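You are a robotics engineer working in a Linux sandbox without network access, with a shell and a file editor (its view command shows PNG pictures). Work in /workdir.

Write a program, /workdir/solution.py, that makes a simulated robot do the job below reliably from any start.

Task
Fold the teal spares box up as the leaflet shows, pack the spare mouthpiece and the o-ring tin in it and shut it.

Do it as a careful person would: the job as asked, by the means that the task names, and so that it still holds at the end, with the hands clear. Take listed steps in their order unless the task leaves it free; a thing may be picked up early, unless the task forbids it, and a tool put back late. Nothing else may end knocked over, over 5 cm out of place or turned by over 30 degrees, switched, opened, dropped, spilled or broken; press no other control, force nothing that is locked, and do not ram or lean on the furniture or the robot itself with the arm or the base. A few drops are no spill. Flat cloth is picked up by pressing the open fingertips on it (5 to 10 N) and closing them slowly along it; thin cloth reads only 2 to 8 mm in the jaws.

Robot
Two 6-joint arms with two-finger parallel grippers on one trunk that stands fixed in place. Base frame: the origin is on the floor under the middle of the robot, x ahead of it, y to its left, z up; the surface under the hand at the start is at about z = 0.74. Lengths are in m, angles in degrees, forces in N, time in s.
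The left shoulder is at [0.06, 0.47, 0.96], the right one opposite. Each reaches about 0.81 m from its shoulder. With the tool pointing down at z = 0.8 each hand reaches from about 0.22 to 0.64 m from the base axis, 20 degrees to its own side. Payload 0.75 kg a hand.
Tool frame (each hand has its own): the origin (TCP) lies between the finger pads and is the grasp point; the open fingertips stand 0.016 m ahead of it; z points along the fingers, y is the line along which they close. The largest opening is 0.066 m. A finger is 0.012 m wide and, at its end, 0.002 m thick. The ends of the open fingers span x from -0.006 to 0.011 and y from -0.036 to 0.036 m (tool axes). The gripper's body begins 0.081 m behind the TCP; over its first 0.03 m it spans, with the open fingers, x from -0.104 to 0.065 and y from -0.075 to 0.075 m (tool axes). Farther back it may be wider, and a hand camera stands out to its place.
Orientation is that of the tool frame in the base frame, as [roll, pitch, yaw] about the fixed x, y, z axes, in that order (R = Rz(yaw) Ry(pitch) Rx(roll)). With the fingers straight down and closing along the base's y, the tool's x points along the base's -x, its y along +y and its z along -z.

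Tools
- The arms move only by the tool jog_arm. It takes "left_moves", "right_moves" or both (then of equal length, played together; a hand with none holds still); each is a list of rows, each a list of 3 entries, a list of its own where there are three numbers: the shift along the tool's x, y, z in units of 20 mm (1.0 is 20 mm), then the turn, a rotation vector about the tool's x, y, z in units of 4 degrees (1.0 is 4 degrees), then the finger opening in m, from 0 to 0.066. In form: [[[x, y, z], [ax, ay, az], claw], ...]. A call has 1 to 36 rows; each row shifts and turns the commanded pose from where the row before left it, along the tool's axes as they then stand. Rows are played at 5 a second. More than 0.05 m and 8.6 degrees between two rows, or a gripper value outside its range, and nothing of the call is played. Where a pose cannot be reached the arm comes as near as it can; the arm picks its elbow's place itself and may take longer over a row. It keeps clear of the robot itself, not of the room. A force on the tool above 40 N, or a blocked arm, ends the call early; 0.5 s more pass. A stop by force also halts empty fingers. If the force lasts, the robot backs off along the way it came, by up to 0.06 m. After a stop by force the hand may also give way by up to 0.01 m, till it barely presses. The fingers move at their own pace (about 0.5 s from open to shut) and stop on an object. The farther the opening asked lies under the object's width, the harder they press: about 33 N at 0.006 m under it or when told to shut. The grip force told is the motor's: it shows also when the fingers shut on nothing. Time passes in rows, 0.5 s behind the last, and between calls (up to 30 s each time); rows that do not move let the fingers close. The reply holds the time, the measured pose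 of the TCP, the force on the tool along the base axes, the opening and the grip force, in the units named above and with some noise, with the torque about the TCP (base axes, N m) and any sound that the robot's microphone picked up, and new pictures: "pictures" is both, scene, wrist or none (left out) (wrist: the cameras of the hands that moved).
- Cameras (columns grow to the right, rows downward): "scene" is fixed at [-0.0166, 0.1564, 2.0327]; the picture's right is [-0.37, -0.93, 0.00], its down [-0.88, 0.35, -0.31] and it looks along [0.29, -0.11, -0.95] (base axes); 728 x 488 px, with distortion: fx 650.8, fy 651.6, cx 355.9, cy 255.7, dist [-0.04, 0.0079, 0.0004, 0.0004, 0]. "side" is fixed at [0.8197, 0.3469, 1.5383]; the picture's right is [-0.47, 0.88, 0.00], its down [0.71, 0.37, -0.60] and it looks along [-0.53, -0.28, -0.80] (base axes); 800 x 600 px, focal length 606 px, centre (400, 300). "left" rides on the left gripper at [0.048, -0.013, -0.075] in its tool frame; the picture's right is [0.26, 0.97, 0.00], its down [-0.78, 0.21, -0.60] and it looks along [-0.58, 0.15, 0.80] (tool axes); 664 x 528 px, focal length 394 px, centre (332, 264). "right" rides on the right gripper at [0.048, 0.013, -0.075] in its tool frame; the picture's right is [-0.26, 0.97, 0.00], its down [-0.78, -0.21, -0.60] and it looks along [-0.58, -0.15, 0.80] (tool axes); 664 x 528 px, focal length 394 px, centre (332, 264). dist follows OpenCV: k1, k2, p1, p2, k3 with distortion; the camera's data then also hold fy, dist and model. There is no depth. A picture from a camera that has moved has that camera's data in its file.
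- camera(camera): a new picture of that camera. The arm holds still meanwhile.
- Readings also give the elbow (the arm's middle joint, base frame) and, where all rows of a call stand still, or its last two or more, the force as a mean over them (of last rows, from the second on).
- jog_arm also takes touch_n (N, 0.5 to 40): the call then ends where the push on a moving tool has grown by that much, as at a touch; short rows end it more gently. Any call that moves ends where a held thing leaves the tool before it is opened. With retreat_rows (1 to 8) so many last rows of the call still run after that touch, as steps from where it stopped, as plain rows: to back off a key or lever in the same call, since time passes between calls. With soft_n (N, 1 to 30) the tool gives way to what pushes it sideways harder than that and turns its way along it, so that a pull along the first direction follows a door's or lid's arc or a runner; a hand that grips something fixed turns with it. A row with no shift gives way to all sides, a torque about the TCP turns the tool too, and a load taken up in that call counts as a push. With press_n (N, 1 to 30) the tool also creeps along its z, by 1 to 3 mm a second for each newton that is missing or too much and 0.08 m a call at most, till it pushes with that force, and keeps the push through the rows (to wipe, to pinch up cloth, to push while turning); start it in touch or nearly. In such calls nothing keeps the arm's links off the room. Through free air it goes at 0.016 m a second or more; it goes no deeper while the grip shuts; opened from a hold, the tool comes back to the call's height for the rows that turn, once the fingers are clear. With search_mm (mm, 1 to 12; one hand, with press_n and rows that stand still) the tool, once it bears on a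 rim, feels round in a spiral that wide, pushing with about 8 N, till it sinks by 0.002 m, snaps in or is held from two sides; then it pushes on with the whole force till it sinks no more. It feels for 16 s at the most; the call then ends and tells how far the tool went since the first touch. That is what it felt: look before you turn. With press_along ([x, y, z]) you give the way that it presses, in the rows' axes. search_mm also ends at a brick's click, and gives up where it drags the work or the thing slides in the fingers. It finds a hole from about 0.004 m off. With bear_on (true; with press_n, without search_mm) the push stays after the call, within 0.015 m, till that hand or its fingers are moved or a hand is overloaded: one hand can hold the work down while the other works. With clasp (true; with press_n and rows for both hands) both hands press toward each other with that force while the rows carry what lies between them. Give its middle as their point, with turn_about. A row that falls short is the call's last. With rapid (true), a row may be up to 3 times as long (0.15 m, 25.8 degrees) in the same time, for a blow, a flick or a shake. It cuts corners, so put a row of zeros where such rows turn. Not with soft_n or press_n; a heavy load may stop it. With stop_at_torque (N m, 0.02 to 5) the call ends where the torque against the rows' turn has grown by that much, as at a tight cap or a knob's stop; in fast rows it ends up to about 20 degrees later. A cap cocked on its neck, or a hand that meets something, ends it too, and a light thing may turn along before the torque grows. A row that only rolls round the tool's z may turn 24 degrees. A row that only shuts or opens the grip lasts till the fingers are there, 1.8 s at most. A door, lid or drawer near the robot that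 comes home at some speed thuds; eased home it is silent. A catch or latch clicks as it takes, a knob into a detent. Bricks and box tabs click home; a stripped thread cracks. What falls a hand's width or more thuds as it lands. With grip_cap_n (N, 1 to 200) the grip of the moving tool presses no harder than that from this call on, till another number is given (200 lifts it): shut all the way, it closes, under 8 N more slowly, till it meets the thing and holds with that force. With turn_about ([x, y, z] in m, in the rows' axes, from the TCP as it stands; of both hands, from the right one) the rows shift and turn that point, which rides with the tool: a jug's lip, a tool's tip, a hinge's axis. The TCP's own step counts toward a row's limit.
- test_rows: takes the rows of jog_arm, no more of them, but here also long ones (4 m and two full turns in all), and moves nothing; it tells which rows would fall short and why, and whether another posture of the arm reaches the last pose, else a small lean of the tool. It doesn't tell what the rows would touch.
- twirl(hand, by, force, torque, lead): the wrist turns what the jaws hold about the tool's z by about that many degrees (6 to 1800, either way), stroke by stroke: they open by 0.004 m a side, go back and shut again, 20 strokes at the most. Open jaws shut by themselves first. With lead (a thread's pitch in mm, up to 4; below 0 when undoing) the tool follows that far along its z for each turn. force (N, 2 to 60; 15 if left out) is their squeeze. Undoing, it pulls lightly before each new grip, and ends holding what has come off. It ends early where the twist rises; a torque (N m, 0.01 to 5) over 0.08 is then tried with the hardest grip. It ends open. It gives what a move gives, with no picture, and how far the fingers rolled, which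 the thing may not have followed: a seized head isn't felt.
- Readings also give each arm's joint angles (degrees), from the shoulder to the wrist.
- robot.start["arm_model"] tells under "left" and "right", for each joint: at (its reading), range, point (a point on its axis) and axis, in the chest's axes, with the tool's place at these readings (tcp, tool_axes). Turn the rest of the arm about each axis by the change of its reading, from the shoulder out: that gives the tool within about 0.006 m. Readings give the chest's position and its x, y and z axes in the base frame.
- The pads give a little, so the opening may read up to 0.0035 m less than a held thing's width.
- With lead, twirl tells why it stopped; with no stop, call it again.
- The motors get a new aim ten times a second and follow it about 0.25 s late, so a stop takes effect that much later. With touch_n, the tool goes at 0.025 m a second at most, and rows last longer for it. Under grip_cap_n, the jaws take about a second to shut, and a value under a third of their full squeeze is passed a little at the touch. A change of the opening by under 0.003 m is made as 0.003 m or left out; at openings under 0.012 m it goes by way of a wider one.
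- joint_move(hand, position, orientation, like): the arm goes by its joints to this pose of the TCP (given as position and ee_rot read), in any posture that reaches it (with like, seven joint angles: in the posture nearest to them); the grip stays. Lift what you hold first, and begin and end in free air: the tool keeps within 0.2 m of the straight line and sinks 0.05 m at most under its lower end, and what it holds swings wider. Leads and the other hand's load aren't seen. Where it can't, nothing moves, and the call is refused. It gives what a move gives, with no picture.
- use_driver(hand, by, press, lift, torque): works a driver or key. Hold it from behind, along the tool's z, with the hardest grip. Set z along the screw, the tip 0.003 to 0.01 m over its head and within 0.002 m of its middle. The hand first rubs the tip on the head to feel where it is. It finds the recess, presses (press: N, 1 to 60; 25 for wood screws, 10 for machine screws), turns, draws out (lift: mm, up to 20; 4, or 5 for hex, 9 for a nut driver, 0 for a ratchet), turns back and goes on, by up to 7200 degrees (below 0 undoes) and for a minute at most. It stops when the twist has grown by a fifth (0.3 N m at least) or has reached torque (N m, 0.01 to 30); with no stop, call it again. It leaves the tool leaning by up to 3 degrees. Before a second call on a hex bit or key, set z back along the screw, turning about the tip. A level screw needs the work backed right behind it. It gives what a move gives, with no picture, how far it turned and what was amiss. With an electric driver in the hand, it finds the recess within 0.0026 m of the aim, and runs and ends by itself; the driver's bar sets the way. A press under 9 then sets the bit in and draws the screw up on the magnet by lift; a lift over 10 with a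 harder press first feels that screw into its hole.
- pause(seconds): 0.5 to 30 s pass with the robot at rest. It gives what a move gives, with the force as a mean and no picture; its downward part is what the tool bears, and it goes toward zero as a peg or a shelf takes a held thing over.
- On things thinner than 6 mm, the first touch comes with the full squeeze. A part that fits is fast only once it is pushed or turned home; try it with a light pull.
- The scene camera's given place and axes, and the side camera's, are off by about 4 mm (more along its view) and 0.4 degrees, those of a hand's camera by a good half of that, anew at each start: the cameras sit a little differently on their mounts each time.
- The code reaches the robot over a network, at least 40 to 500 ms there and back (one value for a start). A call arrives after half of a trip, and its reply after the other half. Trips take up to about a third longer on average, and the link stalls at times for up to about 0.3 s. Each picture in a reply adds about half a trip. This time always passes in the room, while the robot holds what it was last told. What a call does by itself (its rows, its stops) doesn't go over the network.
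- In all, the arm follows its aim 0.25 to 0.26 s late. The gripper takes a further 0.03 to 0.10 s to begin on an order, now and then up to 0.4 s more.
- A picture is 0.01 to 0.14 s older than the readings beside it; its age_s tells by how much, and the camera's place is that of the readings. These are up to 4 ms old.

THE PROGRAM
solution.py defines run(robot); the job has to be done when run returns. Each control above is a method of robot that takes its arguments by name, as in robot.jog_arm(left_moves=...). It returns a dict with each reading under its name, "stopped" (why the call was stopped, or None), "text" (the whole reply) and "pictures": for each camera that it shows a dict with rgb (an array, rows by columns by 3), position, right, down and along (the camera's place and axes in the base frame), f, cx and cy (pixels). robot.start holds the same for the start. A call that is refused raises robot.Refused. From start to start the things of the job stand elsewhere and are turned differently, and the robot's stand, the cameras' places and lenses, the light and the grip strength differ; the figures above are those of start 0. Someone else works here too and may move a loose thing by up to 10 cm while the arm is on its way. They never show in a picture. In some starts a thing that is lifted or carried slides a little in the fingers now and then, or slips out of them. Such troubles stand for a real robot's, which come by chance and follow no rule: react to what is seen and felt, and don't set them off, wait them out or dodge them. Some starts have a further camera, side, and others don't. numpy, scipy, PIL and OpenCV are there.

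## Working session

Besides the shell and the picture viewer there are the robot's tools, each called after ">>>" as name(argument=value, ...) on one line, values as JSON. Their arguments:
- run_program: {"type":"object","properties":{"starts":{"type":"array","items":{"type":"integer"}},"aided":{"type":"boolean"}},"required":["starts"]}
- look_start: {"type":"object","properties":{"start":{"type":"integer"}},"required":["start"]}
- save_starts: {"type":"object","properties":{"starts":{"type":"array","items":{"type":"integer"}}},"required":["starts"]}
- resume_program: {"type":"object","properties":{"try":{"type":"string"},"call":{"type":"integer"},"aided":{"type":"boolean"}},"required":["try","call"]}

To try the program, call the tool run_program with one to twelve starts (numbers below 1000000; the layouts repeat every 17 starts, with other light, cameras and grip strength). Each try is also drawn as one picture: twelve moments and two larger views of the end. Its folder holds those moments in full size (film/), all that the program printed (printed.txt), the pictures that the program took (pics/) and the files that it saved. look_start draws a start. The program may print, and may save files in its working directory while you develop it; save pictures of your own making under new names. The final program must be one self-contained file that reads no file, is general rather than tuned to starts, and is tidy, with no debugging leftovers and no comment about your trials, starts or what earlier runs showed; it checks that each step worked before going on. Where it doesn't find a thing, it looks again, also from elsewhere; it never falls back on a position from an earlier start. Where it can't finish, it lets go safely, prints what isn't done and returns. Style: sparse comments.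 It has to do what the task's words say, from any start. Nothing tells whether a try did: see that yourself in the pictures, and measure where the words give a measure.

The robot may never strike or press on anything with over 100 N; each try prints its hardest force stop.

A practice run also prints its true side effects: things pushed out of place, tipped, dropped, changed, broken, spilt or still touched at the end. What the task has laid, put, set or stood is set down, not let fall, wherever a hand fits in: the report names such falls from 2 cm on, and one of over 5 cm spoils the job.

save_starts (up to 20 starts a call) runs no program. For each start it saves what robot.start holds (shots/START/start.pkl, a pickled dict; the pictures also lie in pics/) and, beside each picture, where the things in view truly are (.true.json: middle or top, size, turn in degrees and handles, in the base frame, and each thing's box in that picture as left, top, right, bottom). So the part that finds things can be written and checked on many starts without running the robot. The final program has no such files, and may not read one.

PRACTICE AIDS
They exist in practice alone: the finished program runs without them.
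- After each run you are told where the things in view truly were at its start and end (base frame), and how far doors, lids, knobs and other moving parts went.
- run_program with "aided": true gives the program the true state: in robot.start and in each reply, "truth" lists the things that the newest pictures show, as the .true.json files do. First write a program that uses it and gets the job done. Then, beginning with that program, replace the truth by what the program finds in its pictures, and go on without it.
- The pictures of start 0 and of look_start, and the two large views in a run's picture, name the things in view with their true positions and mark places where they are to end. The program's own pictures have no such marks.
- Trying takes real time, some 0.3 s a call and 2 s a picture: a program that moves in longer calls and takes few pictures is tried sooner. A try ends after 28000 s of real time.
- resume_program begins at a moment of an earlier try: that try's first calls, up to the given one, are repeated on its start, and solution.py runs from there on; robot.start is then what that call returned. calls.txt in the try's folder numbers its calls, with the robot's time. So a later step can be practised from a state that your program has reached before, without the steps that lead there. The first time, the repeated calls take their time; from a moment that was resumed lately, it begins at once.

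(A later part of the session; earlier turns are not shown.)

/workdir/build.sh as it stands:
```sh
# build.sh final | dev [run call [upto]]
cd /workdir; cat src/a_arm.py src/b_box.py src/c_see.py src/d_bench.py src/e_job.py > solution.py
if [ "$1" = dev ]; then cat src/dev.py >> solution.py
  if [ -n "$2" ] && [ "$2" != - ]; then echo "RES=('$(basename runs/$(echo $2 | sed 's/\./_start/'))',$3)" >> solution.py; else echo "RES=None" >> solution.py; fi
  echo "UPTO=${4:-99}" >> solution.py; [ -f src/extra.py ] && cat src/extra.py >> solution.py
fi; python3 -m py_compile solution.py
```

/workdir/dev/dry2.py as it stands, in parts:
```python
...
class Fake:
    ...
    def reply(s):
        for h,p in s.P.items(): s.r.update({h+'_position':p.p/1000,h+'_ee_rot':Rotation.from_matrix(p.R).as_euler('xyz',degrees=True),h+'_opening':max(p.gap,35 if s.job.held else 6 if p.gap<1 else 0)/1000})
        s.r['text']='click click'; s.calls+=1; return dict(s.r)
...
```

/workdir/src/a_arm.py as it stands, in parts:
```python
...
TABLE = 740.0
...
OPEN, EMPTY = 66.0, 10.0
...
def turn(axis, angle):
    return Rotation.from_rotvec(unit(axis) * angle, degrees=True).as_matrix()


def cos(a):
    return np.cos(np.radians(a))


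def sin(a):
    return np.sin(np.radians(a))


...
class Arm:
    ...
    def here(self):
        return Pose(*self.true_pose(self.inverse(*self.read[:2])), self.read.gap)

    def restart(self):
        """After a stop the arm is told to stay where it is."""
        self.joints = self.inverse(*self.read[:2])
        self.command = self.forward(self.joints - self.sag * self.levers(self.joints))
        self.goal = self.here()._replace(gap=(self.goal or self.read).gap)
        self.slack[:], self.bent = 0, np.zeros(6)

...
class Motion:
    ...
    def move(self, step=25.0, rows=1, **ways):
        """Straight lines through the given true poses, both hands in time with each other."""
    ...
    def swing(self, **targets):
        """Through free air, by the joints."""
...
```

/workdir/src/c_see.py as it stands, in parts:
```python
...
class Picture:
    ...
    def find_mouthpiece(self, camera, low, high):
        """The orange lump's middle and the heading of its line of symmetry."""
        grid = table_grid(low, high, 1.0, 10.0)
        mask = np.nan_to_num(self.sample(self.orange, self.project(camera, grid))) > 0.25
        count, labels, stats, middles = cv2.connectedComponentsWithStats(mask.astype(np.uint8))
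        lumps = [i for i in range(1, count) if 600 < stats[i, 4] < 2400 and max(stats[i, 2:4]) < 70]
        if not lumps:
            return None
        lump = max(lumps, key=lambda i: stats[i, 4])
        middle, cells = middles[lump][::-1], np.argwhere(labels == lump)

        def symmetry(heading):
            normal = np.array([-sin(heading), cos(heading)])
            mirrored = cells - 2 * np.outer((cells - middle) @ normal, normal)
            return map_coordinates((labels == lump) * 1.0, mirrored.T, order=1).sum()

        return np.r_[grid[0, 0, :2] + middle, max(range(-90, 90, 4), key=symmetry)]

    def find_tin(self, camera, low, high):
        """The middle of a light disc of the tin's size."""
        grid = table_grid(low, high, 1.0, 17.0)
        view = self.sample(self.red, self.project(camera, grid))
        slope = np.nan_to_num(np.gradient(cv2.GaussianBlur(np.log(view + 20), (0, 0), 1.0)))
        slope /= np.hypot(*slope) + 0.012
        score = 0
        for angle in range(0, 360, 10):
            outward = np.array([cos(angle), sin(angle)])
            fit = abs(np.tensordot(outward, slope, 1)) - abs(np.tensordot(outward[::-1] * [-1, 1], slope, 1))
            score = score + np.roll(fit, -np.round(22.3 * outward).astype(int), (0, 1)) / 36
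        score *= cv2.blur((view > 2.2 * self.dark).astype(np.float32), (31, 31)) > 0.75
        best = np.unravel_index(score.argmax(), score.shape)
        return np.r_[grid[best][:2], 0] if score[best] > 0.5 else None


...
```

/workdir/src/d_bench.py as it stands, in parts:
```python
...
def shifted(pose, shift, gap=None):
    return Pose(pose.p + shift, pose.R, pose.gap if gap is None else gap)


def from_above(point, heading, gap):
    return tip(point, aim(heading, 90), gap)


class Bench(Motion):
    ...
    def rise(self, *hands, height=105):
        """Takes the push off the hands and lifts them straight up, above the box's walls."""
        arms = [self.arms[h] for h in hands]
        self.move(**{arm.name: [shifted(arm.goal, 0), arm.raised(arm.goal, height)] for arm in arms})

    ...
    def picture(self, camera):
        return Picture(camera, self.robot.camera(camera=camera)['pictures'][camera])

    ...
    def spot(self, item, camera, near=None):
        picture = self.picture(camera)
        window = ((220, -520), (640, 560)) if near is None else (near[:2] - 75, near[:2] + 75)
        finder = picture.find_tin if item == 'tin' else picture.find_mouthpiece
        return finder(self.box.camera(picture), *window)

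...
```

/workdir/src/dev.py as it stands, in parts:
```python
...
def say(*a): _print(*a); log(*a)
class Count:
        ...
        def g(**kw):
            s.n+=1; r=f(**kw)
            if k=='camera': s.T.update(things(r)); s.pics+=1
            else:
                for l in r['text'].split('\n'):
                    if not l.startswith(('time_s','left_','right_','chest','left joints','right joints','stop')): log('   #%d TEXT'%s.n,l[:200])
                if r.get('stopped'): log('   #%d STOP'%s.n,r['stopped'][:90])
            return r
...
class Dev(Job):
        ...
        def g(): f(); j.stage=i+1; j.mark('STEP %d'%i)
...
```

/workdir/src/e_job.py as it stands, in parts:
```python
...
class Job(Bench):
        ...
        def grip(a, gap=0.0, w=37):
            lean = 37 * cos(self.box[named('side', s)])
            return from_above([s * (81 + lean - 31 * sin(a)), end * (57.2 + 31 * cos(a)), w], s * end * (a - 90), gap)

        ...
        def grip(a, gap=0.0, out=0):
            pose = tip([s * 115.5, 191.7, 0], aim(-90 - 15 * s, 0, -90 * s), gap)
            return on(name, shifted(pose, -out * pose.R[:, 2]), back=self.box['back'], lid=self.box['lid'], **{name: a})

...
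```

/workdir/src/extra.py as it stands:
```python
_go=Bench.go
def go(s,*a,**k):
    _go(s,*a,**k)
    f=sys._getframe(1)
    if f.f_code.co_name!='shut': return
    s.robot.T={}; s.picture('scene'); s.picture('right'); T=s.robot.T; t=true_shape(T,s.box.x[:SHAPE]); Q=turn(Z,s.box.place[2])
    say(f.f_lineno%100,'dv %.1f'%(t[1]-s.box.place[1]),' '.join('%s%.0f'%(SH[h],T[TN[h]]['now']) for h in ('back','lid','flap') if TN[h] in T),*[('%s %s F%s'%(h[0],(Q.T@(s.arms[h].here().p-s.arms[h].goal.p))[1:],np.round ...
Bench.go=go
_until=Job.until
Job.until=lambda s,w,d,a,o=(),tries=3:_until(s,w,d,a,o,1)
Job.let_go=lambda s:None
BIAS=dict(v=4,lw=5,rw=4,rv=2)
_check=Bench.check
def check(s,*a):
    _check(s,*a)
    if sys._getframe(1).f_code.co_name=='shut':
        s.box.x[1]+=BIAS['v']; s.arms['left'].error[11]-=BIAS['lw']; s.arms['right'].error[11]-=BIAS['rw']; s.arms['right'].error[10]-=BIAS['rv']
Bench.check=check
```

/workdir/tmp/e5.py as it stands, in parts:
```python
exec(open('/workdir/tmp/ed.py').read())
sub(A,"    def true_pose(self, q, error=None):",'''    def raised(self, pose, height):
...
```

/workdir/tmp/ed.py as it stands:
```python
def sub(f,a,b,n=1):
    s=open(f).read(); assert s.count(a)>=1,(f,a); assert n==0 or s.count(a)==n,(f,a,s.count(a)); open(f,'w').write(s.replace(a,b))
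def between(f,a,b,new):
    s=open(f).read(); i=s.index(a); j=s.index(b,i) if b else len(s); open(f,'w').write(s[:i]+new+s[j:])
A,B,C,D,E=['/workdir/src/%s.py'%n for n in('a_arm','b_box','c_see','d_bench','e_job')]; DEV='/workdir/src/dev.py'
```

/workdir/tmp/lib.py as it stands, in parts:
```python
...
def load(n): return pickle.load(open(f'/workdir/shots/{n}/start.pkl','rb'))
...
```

>>> resume_program(try="053_start1", call=445, aided=true)

```text
start 1: the program ran to its end; ended at 1100 s after 39 calls; force stops 0; side effects: none; picture: runs/056_start1/film.png
truly, at the start (base frame, m): teal spares box middle [0.298, 0.014, 0.741], turned 23.0 degrees; spare mouthpiece middle [0.315, 0.303, 0.749], turned 6.0 degrees; teal spares box inside top [0.297, 0.015, 0.742], turned 23.0 degrees; o-ring tin middle [0.345, -0.227, 0.748], turned -112.0 degrees; teal spares box inner wall middle [0.355, -0.119, 0.741], turned to -0.0 degrees (shut 90.0, open 0.0); teal spares box wall top middle [0.344, -0.092, 0.741], turned to -0.0 degrees (shut 90.0, open 0.0); teal spares box front wall middle [0.332, -0.065, 0.741], turned to -0.0 degrees (shut 90.0, open 0.0); teal spares box right back ear middle [0.362, 0.136, 0.741], turned to 0.0 degrees (shut 90.0, open 0.0); teal spares box right lid wing middle [0.318, 0.212, 0.741], turned to 0.0 degrees (shut 90.0, open 0.0); teal spares box back wall middle [0.263, 0.094, 0.741], turned to -0.0 degrees (shut 90.0, open 0.0); teal spares box lid middle [0.23, 0.17, 0.741], turned to -0.0 degrees (shut 90.0, open 0.0); teal spares box left front ear middle [0.233, -0.108, 0.741], turned to -0.0 degrees (shut 90.0, open 0.0); teal spares box right front ear middle [0.431, -0.022, 0.741], turned to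 -0.0 degrees (shut 90.0, open 0.0); teal spares box right side middle [0.397, 0.057, 0.741], turned to -0.0 degrees (shut 90.0, open 0.0); teal spares box lid flap middle [0.199, 0.243, 0.741], turned to -0.0 degrees (shut 90.0, open 0.0); teal spares box left side middle [0.198, -0.028, 0.741], turned to -0.0 degrees (shut 90.0, open 0.0)
truly, at the end (base frame, m): teal spares box middle [0.346, -0.004, 0.741], turned -2.0 degrees; spare mouthpiece middle [0.305, 0.002, 0.763], turned -3.0 degrees; teal spares box inside top [0.346, -0.003, 0.742], turned -2.0 degrees; o-ring tin middle [0.365, -0.004, 0.75], turned -114.0 degrees; teal spares box wall top middle [0.344, -0.062, 0.795], turned to 91.4 degrees (shut 90.0, open 0.0); teal spares box front wall middle [0.344, -0.064, 0.768], turned to 89.5 degrees (shut 90.0, open 0.0); teal spares box lid flap middle [0.345, -0.056, 0.772], turned to 87.4 degrees (shut 90.0, open 0.0); teal spares box inner wall middle [0.345, -0.059, 0.768], turned to 87.9 degrees (shut 90.0, open 0.0); teal spares box lid middle [0.346, 0.001, 0.795], turned to 92.5 degrees (shut 90.0, open 0.0); teal spares box right lid wing middle [0.424, -0.004, 0.775], turned to 89.9 degrees (shut 90.0, open 0.0); teal spares box right side middle [0.427, -0.007, 0.768], turned to 89.9 degrees (shut 90.0, open 0.0); teal spares box left lid wing middle [0.269, 0.0, 0.775], turned to 90.3 degrees (shut 90.0, open 0.0); teal spares box left side middle [0.265, -0.002, 0.768], turned to 89.9 degrees (shut 90.0, open 0.0); teal spares box back wall middle [0.348, 0.056, 0.768], turned to 87.8 degrees (shut 90.0, open 0.0); teal spares box left back ear middle [0.296, 0.055, 0.768], turned to 89.5 degrees (shut 90.0, open 0.0); teal spares box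 right back ear middle [0.4, 0.051, 0.768], turned to 89.5 degrees (shut 90.0, open 0.0)
truly, parts that move: teal spares box inner wall turns from 90 (shut) to 0 (open) degrees: -0 at the start, -0 to 87.9 on the way, 87.9 at the end; teal spares box wall top turns from 90 (shut) to 0 (open) degrees: -0 at the start, -0 to 91.4 on the way, 91.4 at the end; teal spares box front wall turns from 90 (shut) to 0 (open) degrees: -0 at the start, -0 to 90.5 on the way, 89.5 at the end; teal spares box right back ear turns from 90 (shut) to 0 (open) degrees: 0 at the start, 0 to 90.4 on the way, 89.5 at the end; teal spares box right lid wing turns from 90 (shut) to 0 (open) degrees: 0 at the start, 0 to 90 on the way, 89.9 at the end; teal spares box back wall turns from 90 (shut) to 0 (open) degrees: -0 at the start, -0 to 90.5 on the way, 87.8 at the end; teal spares box lid turns from 90 (shut) to 0 (open) degrees: -0 at the start, -0 to 92.8 on the way, 92.5 at the end; teal spares box left front ear turns from 90 (shut) to 0 (open) degrees: -0 at the start, -0 to 89.6 on the way, 89.6 at the end
90 dv 2.5 BW19 LID28 FL57 l [-2.5  1. ] F[2 2] r [-0.7 -0.3] F[-2  1]
91 dv 4.7 BW90 LID33 FL57 l [ 0.8 -2.5] F[ 3 -2] r [2.9 0.2] F[-3  0]
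93 dv 4.7 BW90 LID52 FL57 l [ 0.1 -2.6] F[ 5 -1] r [2.7 0.1] F[-5  0]
94 dv 0.3 BW90 LID52 FL57 l [-1.  -3.7] F[-2  0] r [-1.5 -2.6] F[ 0 -2]
95 dv -4.0 BW89 LID51 FL116 l [-6.2 -0.3] F[ 1 -1] r [2.9 0.1] F[-5  2]
97 dv -4.4 BW88 LID68 FL122 l [-5.2 -0.2] F[4 2] r [5.  0.5] F[-1  2]
98 dv 1.2 BW90 LID72 FL102 l [-1.7 -3.9] F[2 2] r [-1.5 -2. ] F[-2  2]
99 dv 5.6 BW90 LID93 FL88 l [ 2.4 -8.7] F[1 6] r [ 3.  -1.5] F[-3  0]
2 dv 2.3 BW88 LID92 FL87 l [-0.2 -1.5] F[-4 -1] r [ 1.  -2.8] F[ 2 -3]
The box is folded, packed and shut.
retries: ['lift a side wall x2', 'latch the front wall x2'] calls 484 pics 23 real 103s cpu 4s 06:15:15
```

```bash
cd /workdir; sed -i "s/^BIAS=.*/BIAS=dict(v=-6,lw=-4,rw=-4,rv=-3)/" src/extra.py; sh build.sh dev 053.1 445
```

```text
(no output)
```

>>> resume_program(try="053_start1", call=445, aided=true)

```text
start 1: the program ran to its end; ended at 1101 s after 39 calls; force stops 0; side effects: none; picture: runs/057_start1/film.png
truly, at the start (base frame, m): teal spares box middle [0.298, 0.014, 0.741], turned 23.0 degrees; spare mouthpiece middle [0.315, 0.303, 0.749], turned 6.0 degrees; teal spares box inside top [0.297, 0.015, 0.742], turned 23.0 degrees; o-ring tin middle [0.345, -0.227, 0.748], turned -112.0 degrees; teal spares box inner wall middle [0.355, -0.119, 0.741], turned to -0.0 degrees (shut 90.0, open 0.0); teal spares box wall top middle [0.344, -0.092, 0.741], turned to -0.0 degrees (shut 90.0, open 0.0); teal spares box front wall middle [0.332, -0.065, 0.741], turned to -0.0 degrees (shut 90.0, open 0.0); teal spares box right back ear middle [0.362, 0.136, 0.741], turned to 0.0 degrees (shut 90.0, open 0.0); teal spares box right lid wing middle [0.318, 0.212, 0.741], turned to 0.0 degrees (shut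 90.0, open 0.0); teal spares box back wall middle [0.263, 0.094, 0.741], turned to -0.0 degrees (shut 90.0, open 0.0); teal spares box lid middle [0.23, 0.17, 0.741], turned to -0.0 degrees (shut 90.0, open 0.0); teal spares box left front ear middle [0.233, -0.108, 0.741], turned to -0.0 degrees (shut 90.0, open 0.0); teal spares box right front ear middle [0.431, -0.022, 0.741], turned to -0.0 degrees (shut 90.0, open 0.0); teal spares box right side middle [0.397, 0.057, 0.741], turned to -0.0 degrees (shut 90.0, open 0.0); teal spares box lid flap middle [0.199, 0.243, 0.741], turned to -0.0 degrees (shut 90.0, open 0.0); teal spares box left side middle [0.198, -0.028, 0.741], turned to -0.0 degrees (shut 90.0, open 0.0)
truly, at the end (base frame, m): teal spares box middle [0.348, -0.017, 0.741], turned -1.0 degrees; spare mouthpiece middle [0.307, -0.011, 0.763], turned -3.0 degrees; teal spares box inside top [0.348, -0.016, 0.742], turned -1.0 degrees; o-ring tin middle [0.367, -0.016, 0.75], turned -113.0 degrees; teal spares box wall top middle [0.347, -0.075, 0.795], turned to 91.4 degrees (shut 90.0, open 0.0); teal spares box front wall middle [0.347, -0.077, 0.768], turned to 89.5 degrees (shut 90.0, open 0.0); teal spares box inner wall middle [0.347, -0.072, 0.768], turned to 87.9 degrees (shut 90.0, open 0.0); teal spares box lid flap middle [0.347, -0.069, 0.77], turned to 86.5 degrees (shut 90.0, open 0.0); teal spares box lid middle [0.348, -0.012, 0.794], turned to 93.4 degrees (shut 90.0, open 0.0); teal spares box right lid wing middle [0.426, -0.016, 0.774], turned to 89.7 degrees (shut 90.0, open 0.0); teal spares box left lid wing middle [0.271, -0.013, 0.774], turned to 90.1 degrees (shut 90.0, open 0.0); teal spares box right side middle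 [0.429, -0.019, 0.768], turned to 90.0 degrees (shut 90.0, open 0.0); teal spares box left side middle [0.267, -0.016, 0.768], turned to 89.9 degrees (shut 90.0, open 0.0); teal spares box back wall middle [0.349, 0.043, 0.768], turned to 87.8 degrees (shut 90.0, open 0.0); teal spares box left back ear middle [0.297, 0.041, 0.768], turned to 89.5 degrees (shut 90.0, open 0.0); teal spares box right back ear middle [0.401, 0.039, 0.768], turned to 89.5 degrees (shut 90.0, open 0.0)
truly, parts that move: teal spares box inner wall turns from 90 (shut) to 0 (open) degrees: -0 at the start, -0 to 87.9 on the way, 87.9 at the end; teal spares box wall top turns from 90 (shut) to 0 (open) degrees: -0 at the start, -0 to 91.4 on the way, 91.4 at the end; teal spares box front wall turns from 90 (shut) to 0 (open) degrees: -0 at the start, -0 to 90.4 on the way, 89.5 at the end; teal spares box right back ear turns from 90 (shut) to 0 (open) degrees: 0 at the start, 0 to 90.1 on the way, 89.5 at the end; teal spares box right lid wing turns from 90 (shut) to 0 (open) degrees: 0 at the start, 0 to 90 on the way, 89.7 at the end; teal spares box back wall turns from 90 (shut) to 0 (open) degrees: -0 at the start, -0 to 90.4 on the way, 87.8 at the end; teal spares box lid turns from 90 (shut) to 0 (open) degrees: -0 at the start, -0 to 93.4 on the way, 93.4 at the end; teal spares box left front ear turns from 90 (shut) to 0 (open) degrees: -0 at the start, -0 to 89.6 on the way, 89.6 at the end
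90 dv 7.6 BW19 LID28 FL57 l [-2.7  1.2] F[2 2] r [-1.1 -0.1] F[-2  1]
91 dv 0.4 BW88 LID41 FL57 l [-2.2 -1.2] F[ 2 -2] r [2.8 0.5] F[-3  0]
93 dv 0.8 BW90 LID62 FL57 l [-2.9 -1.8] F[ 3 -1] r [3.9 1.2] F[-3  0]
94 dv 0.1 BW90 LID62 FL57 l [-2.1 -2.9] F[-2  1] r [-1.3 -1.6] F[ 0 -2]
95 dv -4.0 BW88 LID61 FL113 l [-6.2 -0.3] F[ 3 -1] r [ 1.  -0.8] F[-6  2]
97 dv -4.1 BW88 LID80 FL117 l [-4.7  0.2] F[5 4] r [ 3.8 -0.2] F[-1  1]
98 dv -3.0 BW90 LID85 FL94 l [-2.9 -3.5] F[3 2] r [-0.5 -1.9] F[-2  2]
99 dv -0.1 BW90 LID93 FL88 l [-1.8  0.1] F[ 1 12] r [ 2.7 -1.2] F[-3  1]
2 dv -0.6 BW88 LID93 FL86 l [-0.3 -2.6] F[-3 -2] r [ 0.7 -2.8] F[ 1 -2]
The box is folded, packed and shut.
retries: ['lift a side wall x2', 'latch the front wall x2'] calls 484 pics 23 real 115s cpu 9s 06:17:58
```

```bash
cd /workdir; rm src/extra.py; python3 - <<'E'
import json,glob
t=json.load(open(glob.glob('shots/0/pics/*scene*.true.json')[0]))
t=t['things'] if isinstance(t,dict) else t
for x in t:
    if 'mouth' in x['name'] or 'tin' in x['name']: print(x)
E
grep -n "spot mouth" runs/053_start1/log.txt runs/053_start10/log.txt runs/053_start12/log.txt runs/053_start14/log.txt; ls runs/053_start1/pics | tail -60 | head -30; sed -n 397,425p runs/053_start1/calls.txt | cut -c1-200; cat tmp/crop.py
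```

```text
{'name': 'spare mouthpiece', 'centre': [0.379, 0.291, 0.749], 'size': [0.044, 0.042, 0.018], 'yaw': 10.0, 'tilt': 0, 'foot_top_z': [0.74, 0.758], 'box': [210, 287, 236, 311]}
{'name': 'o-ring tin', 'centre': [0.393, -0.251, 0.748], 'size': [0.045, 0.045, 0.017], 'yaw': -88.0, 'tilt': 0, 'foot_top_z': [0.74, 0.757], 'box': [453, 192, 475, 215]}
runs/053_start1/log.txt:2:#8 spot mouthpiece scene [313.8 307.4 -82. ] e[  -1.2    4.4 -178. ] 
runs/053_start1/log.txt:11:#28 spot mouthpiece scene [318.2 311.7 -46. ] e[   3.2    8.7 -142. ] 
runs/053_start1/log.txt:63:#243 spot mouthpiece scene [315.8 305.6 -86. ] e[   0.8    2.6 -182. ] 
runs/053_start1/log.txt:75:#303 spot mouthpiece scene [315.7 305.7 -86. ] e[   0.7    2.7 -182. ] 
runs/053_start1/log.txt:94:#404 spot mouthpiece left [314.2 303.8 -86. ] e[  -0.8    0.8 -182. ] 
runs/053_start1/log.txt:95:#406 spot mouthpiece left [314.2 304.3 -86. ] e[  -0.8    1.3 -182. ] 
runs/053_start1/log.txt:96:#418 spot mouthpiece left [302.4  -2.2  -2. ] e[ -4.6   0.8 -89. ] 
runs/053_start10/log.txt:2:#8 spot mouthpiece scene [459.6 231.2  66. ] e[0.6 2.2 1. ] 
runs/053_start10/log.txt:11:#28 spot mouthpiece scene [460.  234.4  22. ] e[  1.    5.4 -43. ] 
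runs/053_start10/log.txt:12:#31 spot mouthpiece left [459.9 231.4  66. ] e[0.9 2.4 1. ] 
runs/053_start10/log.txt:13:#33 spot mouthpiece left [459.8 231.3  66. ] e[0.8 2.3 1. ] 
runs/053_start10/log.txt:14:#45 spot mouthpiece left [392.4 327.9  66. ] e[0.4 1.9 0. ] 
runs/053_start10/log.txt:65:#255 spot mouthpiece scene None  MISSED [0.392, 0.326, 0.749]
runs/053_start10/log.txt:77:#315 spot mouthpiece scene None  MISSED [0.392, 0.326, 0.749]
runs/053_start10/log.txt:96:#416 spot mouthpiece left [390.5 329.2  66. ] e[-1.5  3.2  0. ] 
runs/053_start10/log.txt:97:#418 spot mouthpiece left [390.7 329.   66. ] e[-1.3  3.   0. ] 
runs/053_start10/log.txt:102:#440 spot mouthpiece left [392.9 328.8  66. ] e[-0.1  2.8  0. ] 
runs/053_start10/log.txt:103:#442 spot mouthpiece left [392.4 328.8  66. ] e[-0.6  2.8  0. ] 
runs/053_start10/log.txt:107:#463 spot mouthpiece left [396.  328.1  66. ] e[0.  3.1 0. ] 
runs/053_start10/log.txt:108:#465 spot mouthpiece left [396.1 328.   66. ] e[0.1 3.  0. ] 
runs/053_start10/log.txt:109:#477 spot mouthpiece left [323.8  -2.5  -2. ] e[  -3.2    0.5 -181. ] 
runs/053_start12/log.txt:2:#8 spot mouthpiece scene [320.5 243.1 -66. ] e[  -9.5   -2.9 -180. ] 
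runs/053_start12/log.txt:11:#28 spot mouthpiece scene None  MISSED [0.33, 0.246, 0.749]
runs/053_start12/log.txt:12:#31 spot mouthpiece left [320.4 246.5 -66. ] e[  -9.6    0.5 -180. ] 
runs/053_start12/log.txt:13:#33 spot mouthpiece left [320.5 246.8 -66. ] e[  -9.5    0.8 -180. ] 
runs/053_start12/log.txt:14:#45 spot mouthpiece left [387.5 327.5 -66. ] e[  -9.5   -0.5 -180. ] 
runs/053_start12/log.txt:61:#229 spot mouthpiece scene [384.6 329.2  70. ] e[-12.4   1.2 -44. ] 
runs/053_start12/log.txt:76:#305 spot mouthpiece scene [386.2 329.  -66. ] e[ -10.8    1.  -180. ] 
runs/053_start12/log.txt:95:#406 spot mouthpiece left [385.4 326.2 -66. ] e[ -11.6   -1.8 -180. ] 
runs/053_start12/log.txt:96:#408 spot mouthpiece left [385.4 326.6 -66. ] e[ -11.6   -1.4 -180. ] 
runs/053_start12/log.txt:97:#420 spot mouthpiece left [300.3   1.6 -14. ] e[-16.7   2.6 -83. ] 
runs/053_start12/log.txt:100:#429 spot mouthpiece left [302.1  -0.8 -18. ] e[-14.9   0.2 -87. ] 
runs/053_start12/log.txt:101:#431 spot mouthpiece left [305.   -1.1 -18. ] e[-12.   -0.1 -87. ] 
runs/053_start12/log.txt:102:#443 spot mouthpiece left [322.3  -3.3   2. ] e[-12.7   0.7 -88. ] 
runs/053_start14/log.txt:2:#8 spot mouthpiece scene [391.5 250.1 -86. ] e[  -2.5    8.1 -178. ] 
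runs/053_start14/log.txt:11:#28 spot mouthpiece scene None  MISSED [0.394, 0.242, 0.749]
runs/053_start14/log.txt:12:#31 spot mouthpiece left [396.5 244.1 -86. ] e[   2.5    2.1 -178. ] 
runs/053_start14/log.txt:13:#33 spot mouthpiece left [396.7 244.4 -86. ] e[   2.7    2.4 -178. ] 
runs/053_start14/log.txt:17:#52 spot mouthpiece left [399.5 245.7 -82. ] e[   1.5    3.7 -180. ] 
runs/053_start14/log.txt:18:#54 spot mouthpiece left [399.6 245.9 -82. ] e[   1.6    3.9 -180. ] 
runs/053_start14/log.txt:19:#66 spot mouthpiece left [388.1 328.6 -82. ] e[   1.1    2.6 -180. ] 
runs/053_start14/log.txt:68:#263 spot mouthpiece scene None  MISSED [0.387, 0.326, 0.749]
runs/053_start14/log.txt:80:#325 spot mouthpiece scene None  MISSED [0.387, 0.326, 0.749]
runs/053_start14/log.txt:102:#447 spot mouthpiece left [386.5 328.9 -82. ] e[  -0.5    2.9 -180. ] 
runs/053_start14/log.txt:103:#449 spot mouthpiece left [386.8 328.9 -82. ] e[  -0.2    2.9 -180. ] 
runs/053_start14/log.txt:104:#461 spot mouthpiece left [310.8   1.3  -2. ] e[ -0.2   3.3 -89. ] 
411_left.json
411_left.png
421_left.json
421_left.png
422_scene.json
422_scene.png
430_left.json
430_left.png
431_right.json
431_right.png
432_scene.json
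432_scene.png
435_left.json
435_left.png
436_right.json
436_right.png
439_left.json
439_left.png
441_left.json
441_left.png
453_left.json
453_left.png
454_left.json
454_left.png
455_scene.json
455_scene.png
459_left.json
459_left.png
460_right.json
460_right.png
397 939.8 s camera
398 941.9 s jog_arm
399 943.4 s jog_arm
400 943.8 s camera
401 944.5 s camera
402 946.5 s jog_arm
403 949.3 s jog_arm
404 949.7 s camera
405 951.9 s jog_arm
406 952.3 s camera
407 954.7 s jog_arm
408 957.4 s jog_arm
409 961.0 s jog_arm
410 964.1 s jog_arm
411 967.4 s jog_arm
412 969.9 s jog_arm
413 971.6 s jog_arm
414 973.2 s jog_arm
415 975.0 s jog_arm
416 976.7 s jog_arm
417 978.4 s jog_arm
418 978.8 s camera
419 979.5 s camera
420 980.1 s camera
421 983.0 s jog_arm
422 984.3 s jog_arm
423 990.1 s jog_arm
424 990.5 s camera
425 991.2 s camera
import sys,cv2,numpy as np,glob,json,os
# crop.py run cols scale ids...   (crops side/scene pictures round the box)
run=glob.glob('/workdir/runs/%s_*'%sys.argv[1])[0]; cols=int(sys.argv[2]); sc=float(sys.argv[3]); o=[]
for k in sys.argv[4:]:
    f=sorted(glob.glob(run+'/pics/*.png'))[int(k)] if k.lstrip('-').isdigit() else sorted(glob.glob(run+'/'+k))[0]
    im=cv2.imread(f)
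    if 'side' in f or 'scene' in f:
        c=json.load(open(f[:-4]+'.json')); q=(np.array([0.40,0.0,0.79])-c['position'])@np.c_[c['right'],c['down'],c['along']]
        x,y=int(c['f']*q[0]/q[2]+c['cx']),int(c['f']*q[1]/q[2]+c['cy']); r=int(c['f']*0.22/q[2])
        im=cv2.copyMakeBorder(im,300,300,300,300,0)[300+y-int(r*.8):300+y+int(r*.8),300+x-r:300+x+r]
    im=cv2.resize(im,(int(400*sc),int(320*sc)),interpolation=cv2.INTER_CUBIC); cv2.putText(im,os.path.basename(f)[:-4],(4,16),0,0.5,(0,0,255),1); o.append(im)
while len(o)%cols: o.append(o[0]*0)
cv2.imwrite('/workdir/tmp/a.png',np.vstack([np.hstack(o[i:i+cols]) for i in range(0,len(o),cols)]))
```

```bash
cd /workdir; ls runs/053_start1/pics | grep png | tr '\n' ' ' | tail -c 700; echo; python3 - <<'E'
import cv2,numpy as np,glob
fs=sorted(glob.glob('runs/053_start1/pics/*left.png'))
o=[]
for f in fs:
    n=int(f.split('/')[-1][:3])
    if 395<n<425:
        im=cv2.imread(f); b,g,r=np.moveaxis(im.astype(float),2,0); m=(np.minimum(r-g,r-b-20)/(r+20)>.25)
        if m.sum()<200: continue
        y,x=np.argwhere(m).mean(0).astype(int); R=90
        c=cv2.copyMakeBorder(im,R,R,R,R,0)[y:y+2*R,x:x+2*R]; c=cv2.resize(c,(450,450),interpolation=cv2.INTER_CUBIC); cv2.putText(c,str(n),(4,16),0,.6,(255,0,0),2); o.append(c)
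cv2.imwrite('tmp/a.png',np.hstack(o[-4:]))
E
```

```text
ene.png 322_left.png 323_right.png 324_scene.png 328_scene.png 334_left.png 335_right.png 336_scene.png 337_scene.png 338_scene.png 342_right.png 351_left.png 363_left.png 364_scene.png 377_left.png 378_scene.png 383_left.png 391_left.png 392_scene.png 397_left.png 405_left.png 406_scene.png 411_left.png 421_left.png 422_scene.png 430_left.png 431_right.png 432_scene.png 435_left.png 436_right.png 439_left.png 441_left.png 453_left.png 454_left.png 455_scene.png 459_left.png 460_right.png 463_right.png 465_right.png 477_right.png 478_right.png 479_scene.png 484_left.png 485_right.png 500_left.png 501_right.png 502_scene.png 506_left.png 507_right.png 522_left.png 523_right.png 524_scene.png 
```

View /workdir/tmp/a.png

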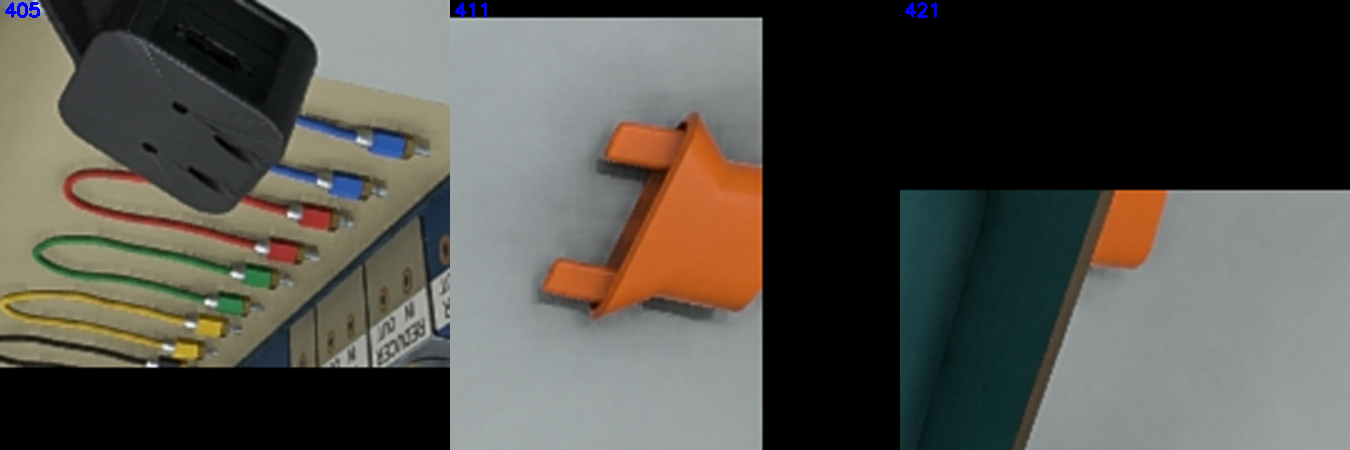

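```bash
cd /workdir; python3 - <<'E'
import cv2,numpy as np,glob,json
o=[]
for n in (439,441,453,459):
    f='runs/053_start1/pics/%d_left.png'%n
    im=cv2.imread(f); b,g,r=np.moveaxis(im.astype(float),2,0); m=(np.minimum(r-g,r-b-20)/(r+20)>.25)
    if m.sum()<200: continue
    y,x=np.argwhere(m).mean(0).astype(int); R=80
    c=cv2.copyMakeBorder(im,R,R,R,R,0)[y:y+2*R,x:x+2*R]; c=cv2.resize(c,(400,400),interpolation=cv2.INTER_CUBIC); cv2.putText(c,str(n),(4,16),0,.6,(255,0,0),2)
    j=json.load(open(f[:-4]+'.json')); P=1000*np.array(j['position']); A=np.c_[j['right'],j['down'],j['along']]
    d=A@[(x-j['cx'])/j['f'],(y-j['cy'])/j['f'],1]; mid=P+d*(749-P[2])/d[2]
    xs=np.arange(-40,40,.2); G=np.stack(np.broadcast_arrays(mid[0]+xs[:,None],mid[1]+xs,749),-1); q=(G-P)@A
    w=cv2.remap(im,(j['f']*q[...,0]/q[...,2]+j['cx']).astype('f4'),(j['f']*q[...,1]/q[...,2]+j['cy']).astype('f4'),cv2.INTER_LINEAR)
    for k in range(0,400,50): cv2.line(w,(k,0),(k,399),(255,255,255),1); cv2.line(w,(0,k),(399,k),(255,255,255),1)
    o.append(np.vstack([c,w]))
cv2.imwrite('tmp/a.png',np.hstack(o))
E
grep -n "#4[12][0-9]" runs/053_start10/log.txt | cut -c1-220
```

```text
95:#413 put_in lr [356 -9 -0.7] e(-1.7 1.7 -0.0) IW88(+2) n3 412/104
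96:#416 spot mouthpiece left [390.5 329.2  66. ] e[-1.5  3.2  0. ] 
97:#418 spot mouthpiece left [390.7 329.   66. ] e[-1.3  3.   0. ] 
98:   #420 STOP stopped in row 1 (left hand): the force on the tool passed its limit at 45 N (the readings
99:#421 FAILED pack the mouthpiece the mouthpiece slipped from the fingers
```

View /workdir/tmp/a.png

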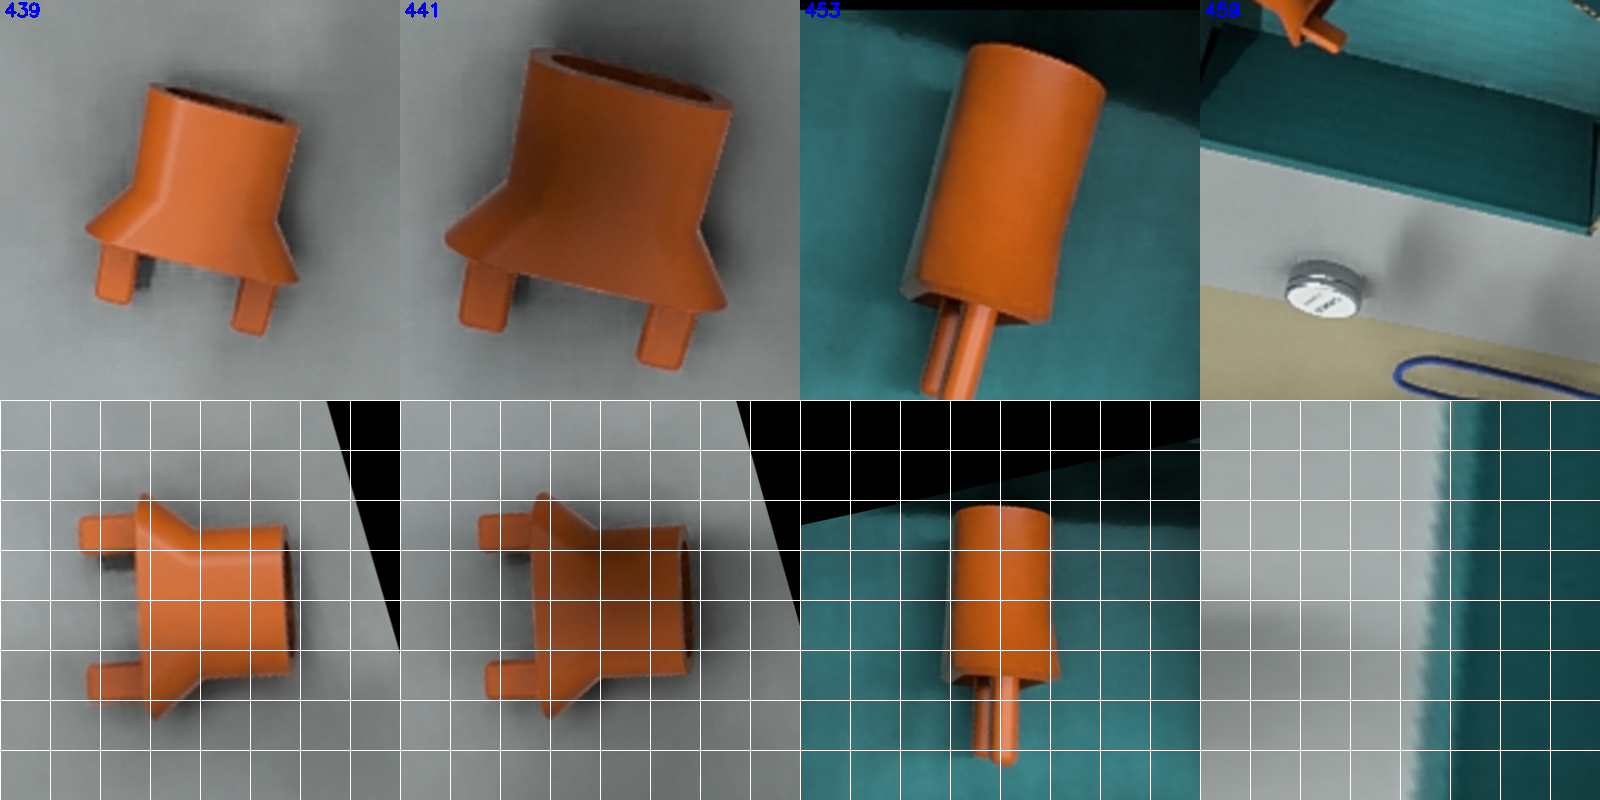

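```bash
cd /workdir; python3 - <<'E'
exec(open('/workdir/tmp/ed.py').read())
sub(C,'''"""The orange lump's middle and the heading of its line of symmetry."""''','''"""The orange lump's middle and the heading of its line of symmetry, toward the narrow end."""''')
between(C,"        return np.r_[grid[0, 0, :2] + middle, max(","    def find_tin",'''        heading = max(range(-90, 90, 4), key=symmetry)
        along, across = ((cells - middle) @ turn(Z, heading)[:2, :2]).T
        return np.r_[grid[0, 0, :2] + middle, heading + 180 * (along @ across ** 2 > 0)]

''')
E
cat > src/extra.py <<'E'
def truth(s):
    s.robot.T={}; s.picture('left'); return s.robot.T.get('spare mouthpiece')
def experiment(s):
    hand='left'; arm=s.arms[hand]; place=s.items['mouthpiece']
    if place is None: place=s.spot('mouthpiece','scene')
    for off,w,force in [(9,3,5),(9,3,20),(9,6,5),(9,1,5),(9,6,20),(0,3,5),(9,3,5),(9,3,20),(0,3,20),(9,6,5),(9,1,20),(9,3,5)]:
        s.rise(hand,height=120)
        for height in (130,70):
            s.swing(left=from_above([*place[:2],TABLE+height],place[2]%180-180,OPEN)); p=s.spot('mouthpiece',hand,place)
            place=place if p is None else p
        t=truth(s)
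        if t and t['centre'][2]>0.753:
            R=turn(Z,place[2]); s.grip(hand,0); g=lambda d,w:from_above(np.r_[place[:2],TABLE+w]+d*R[:,1],place[2]%180-180,0)
            s.move(left=[g(-35,70),g(-35,30)]); s.move(8,left=[g(20,30)]); s.move(left=g(20,80)); s.grip(hand,OPEN); say('toppled'); place=s.spot('mouthpiece',hand,place); continue
        grasp=from_above([place[0]+off*cos(place[2]),place[1]+off*sin(place[2]),TABLE+w],place[2]%180-180,54)
        s.move(12,left=[shifted(grasp,35*Z),grasp]); f0=arm.force[2]; dz=arm.here().p[2]-grasp.p[2]
        o=[s.grip(hand,0,force)]; f1=arm.force[2]
        if s.reply['stopped']: arm.restart(); s.arms['right'].restart()
        start=arm.goal; s.move(15,left=shifted(start,60*Z)); o.append(arm.read.gap); t1=truth(s)
        s.move(15,left=[shifted(start,[0,40,150]),shifted(start,[30,-40,150]),shifted(start,[0,40,150]),shifted(start,60*Z)]); o.append(arm.read.gap); t2=truth(s)
        s.move(10,left=shifted(start,np.clip(o[0]-o[-1],0,13)*Z)); s.grip(hand,min(arm.read.gap+12,OPEN)); s.rise(hand,height=90); s.grip(hand,OPEN); t3=truth(s)
        z=lambda t:'-' if not t else '%.0f/%d'%(1000*t['foot_top_z'][0]-740,t['tilt'])
        say(off,w,force,'dz%.1f F%.0f>%.0f'%(dz,f0,f1),np.round(o).astype(int),z(t1),z(t2),z(t3))
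        p=s.spot('mouthpiece',hand,place); place=place if p is None else p
Job.steps=lambda s:[('begin',s.begin),('x',lambda:experiment(s))]
E
sh build.sh dev
```

```text
(no output)
```

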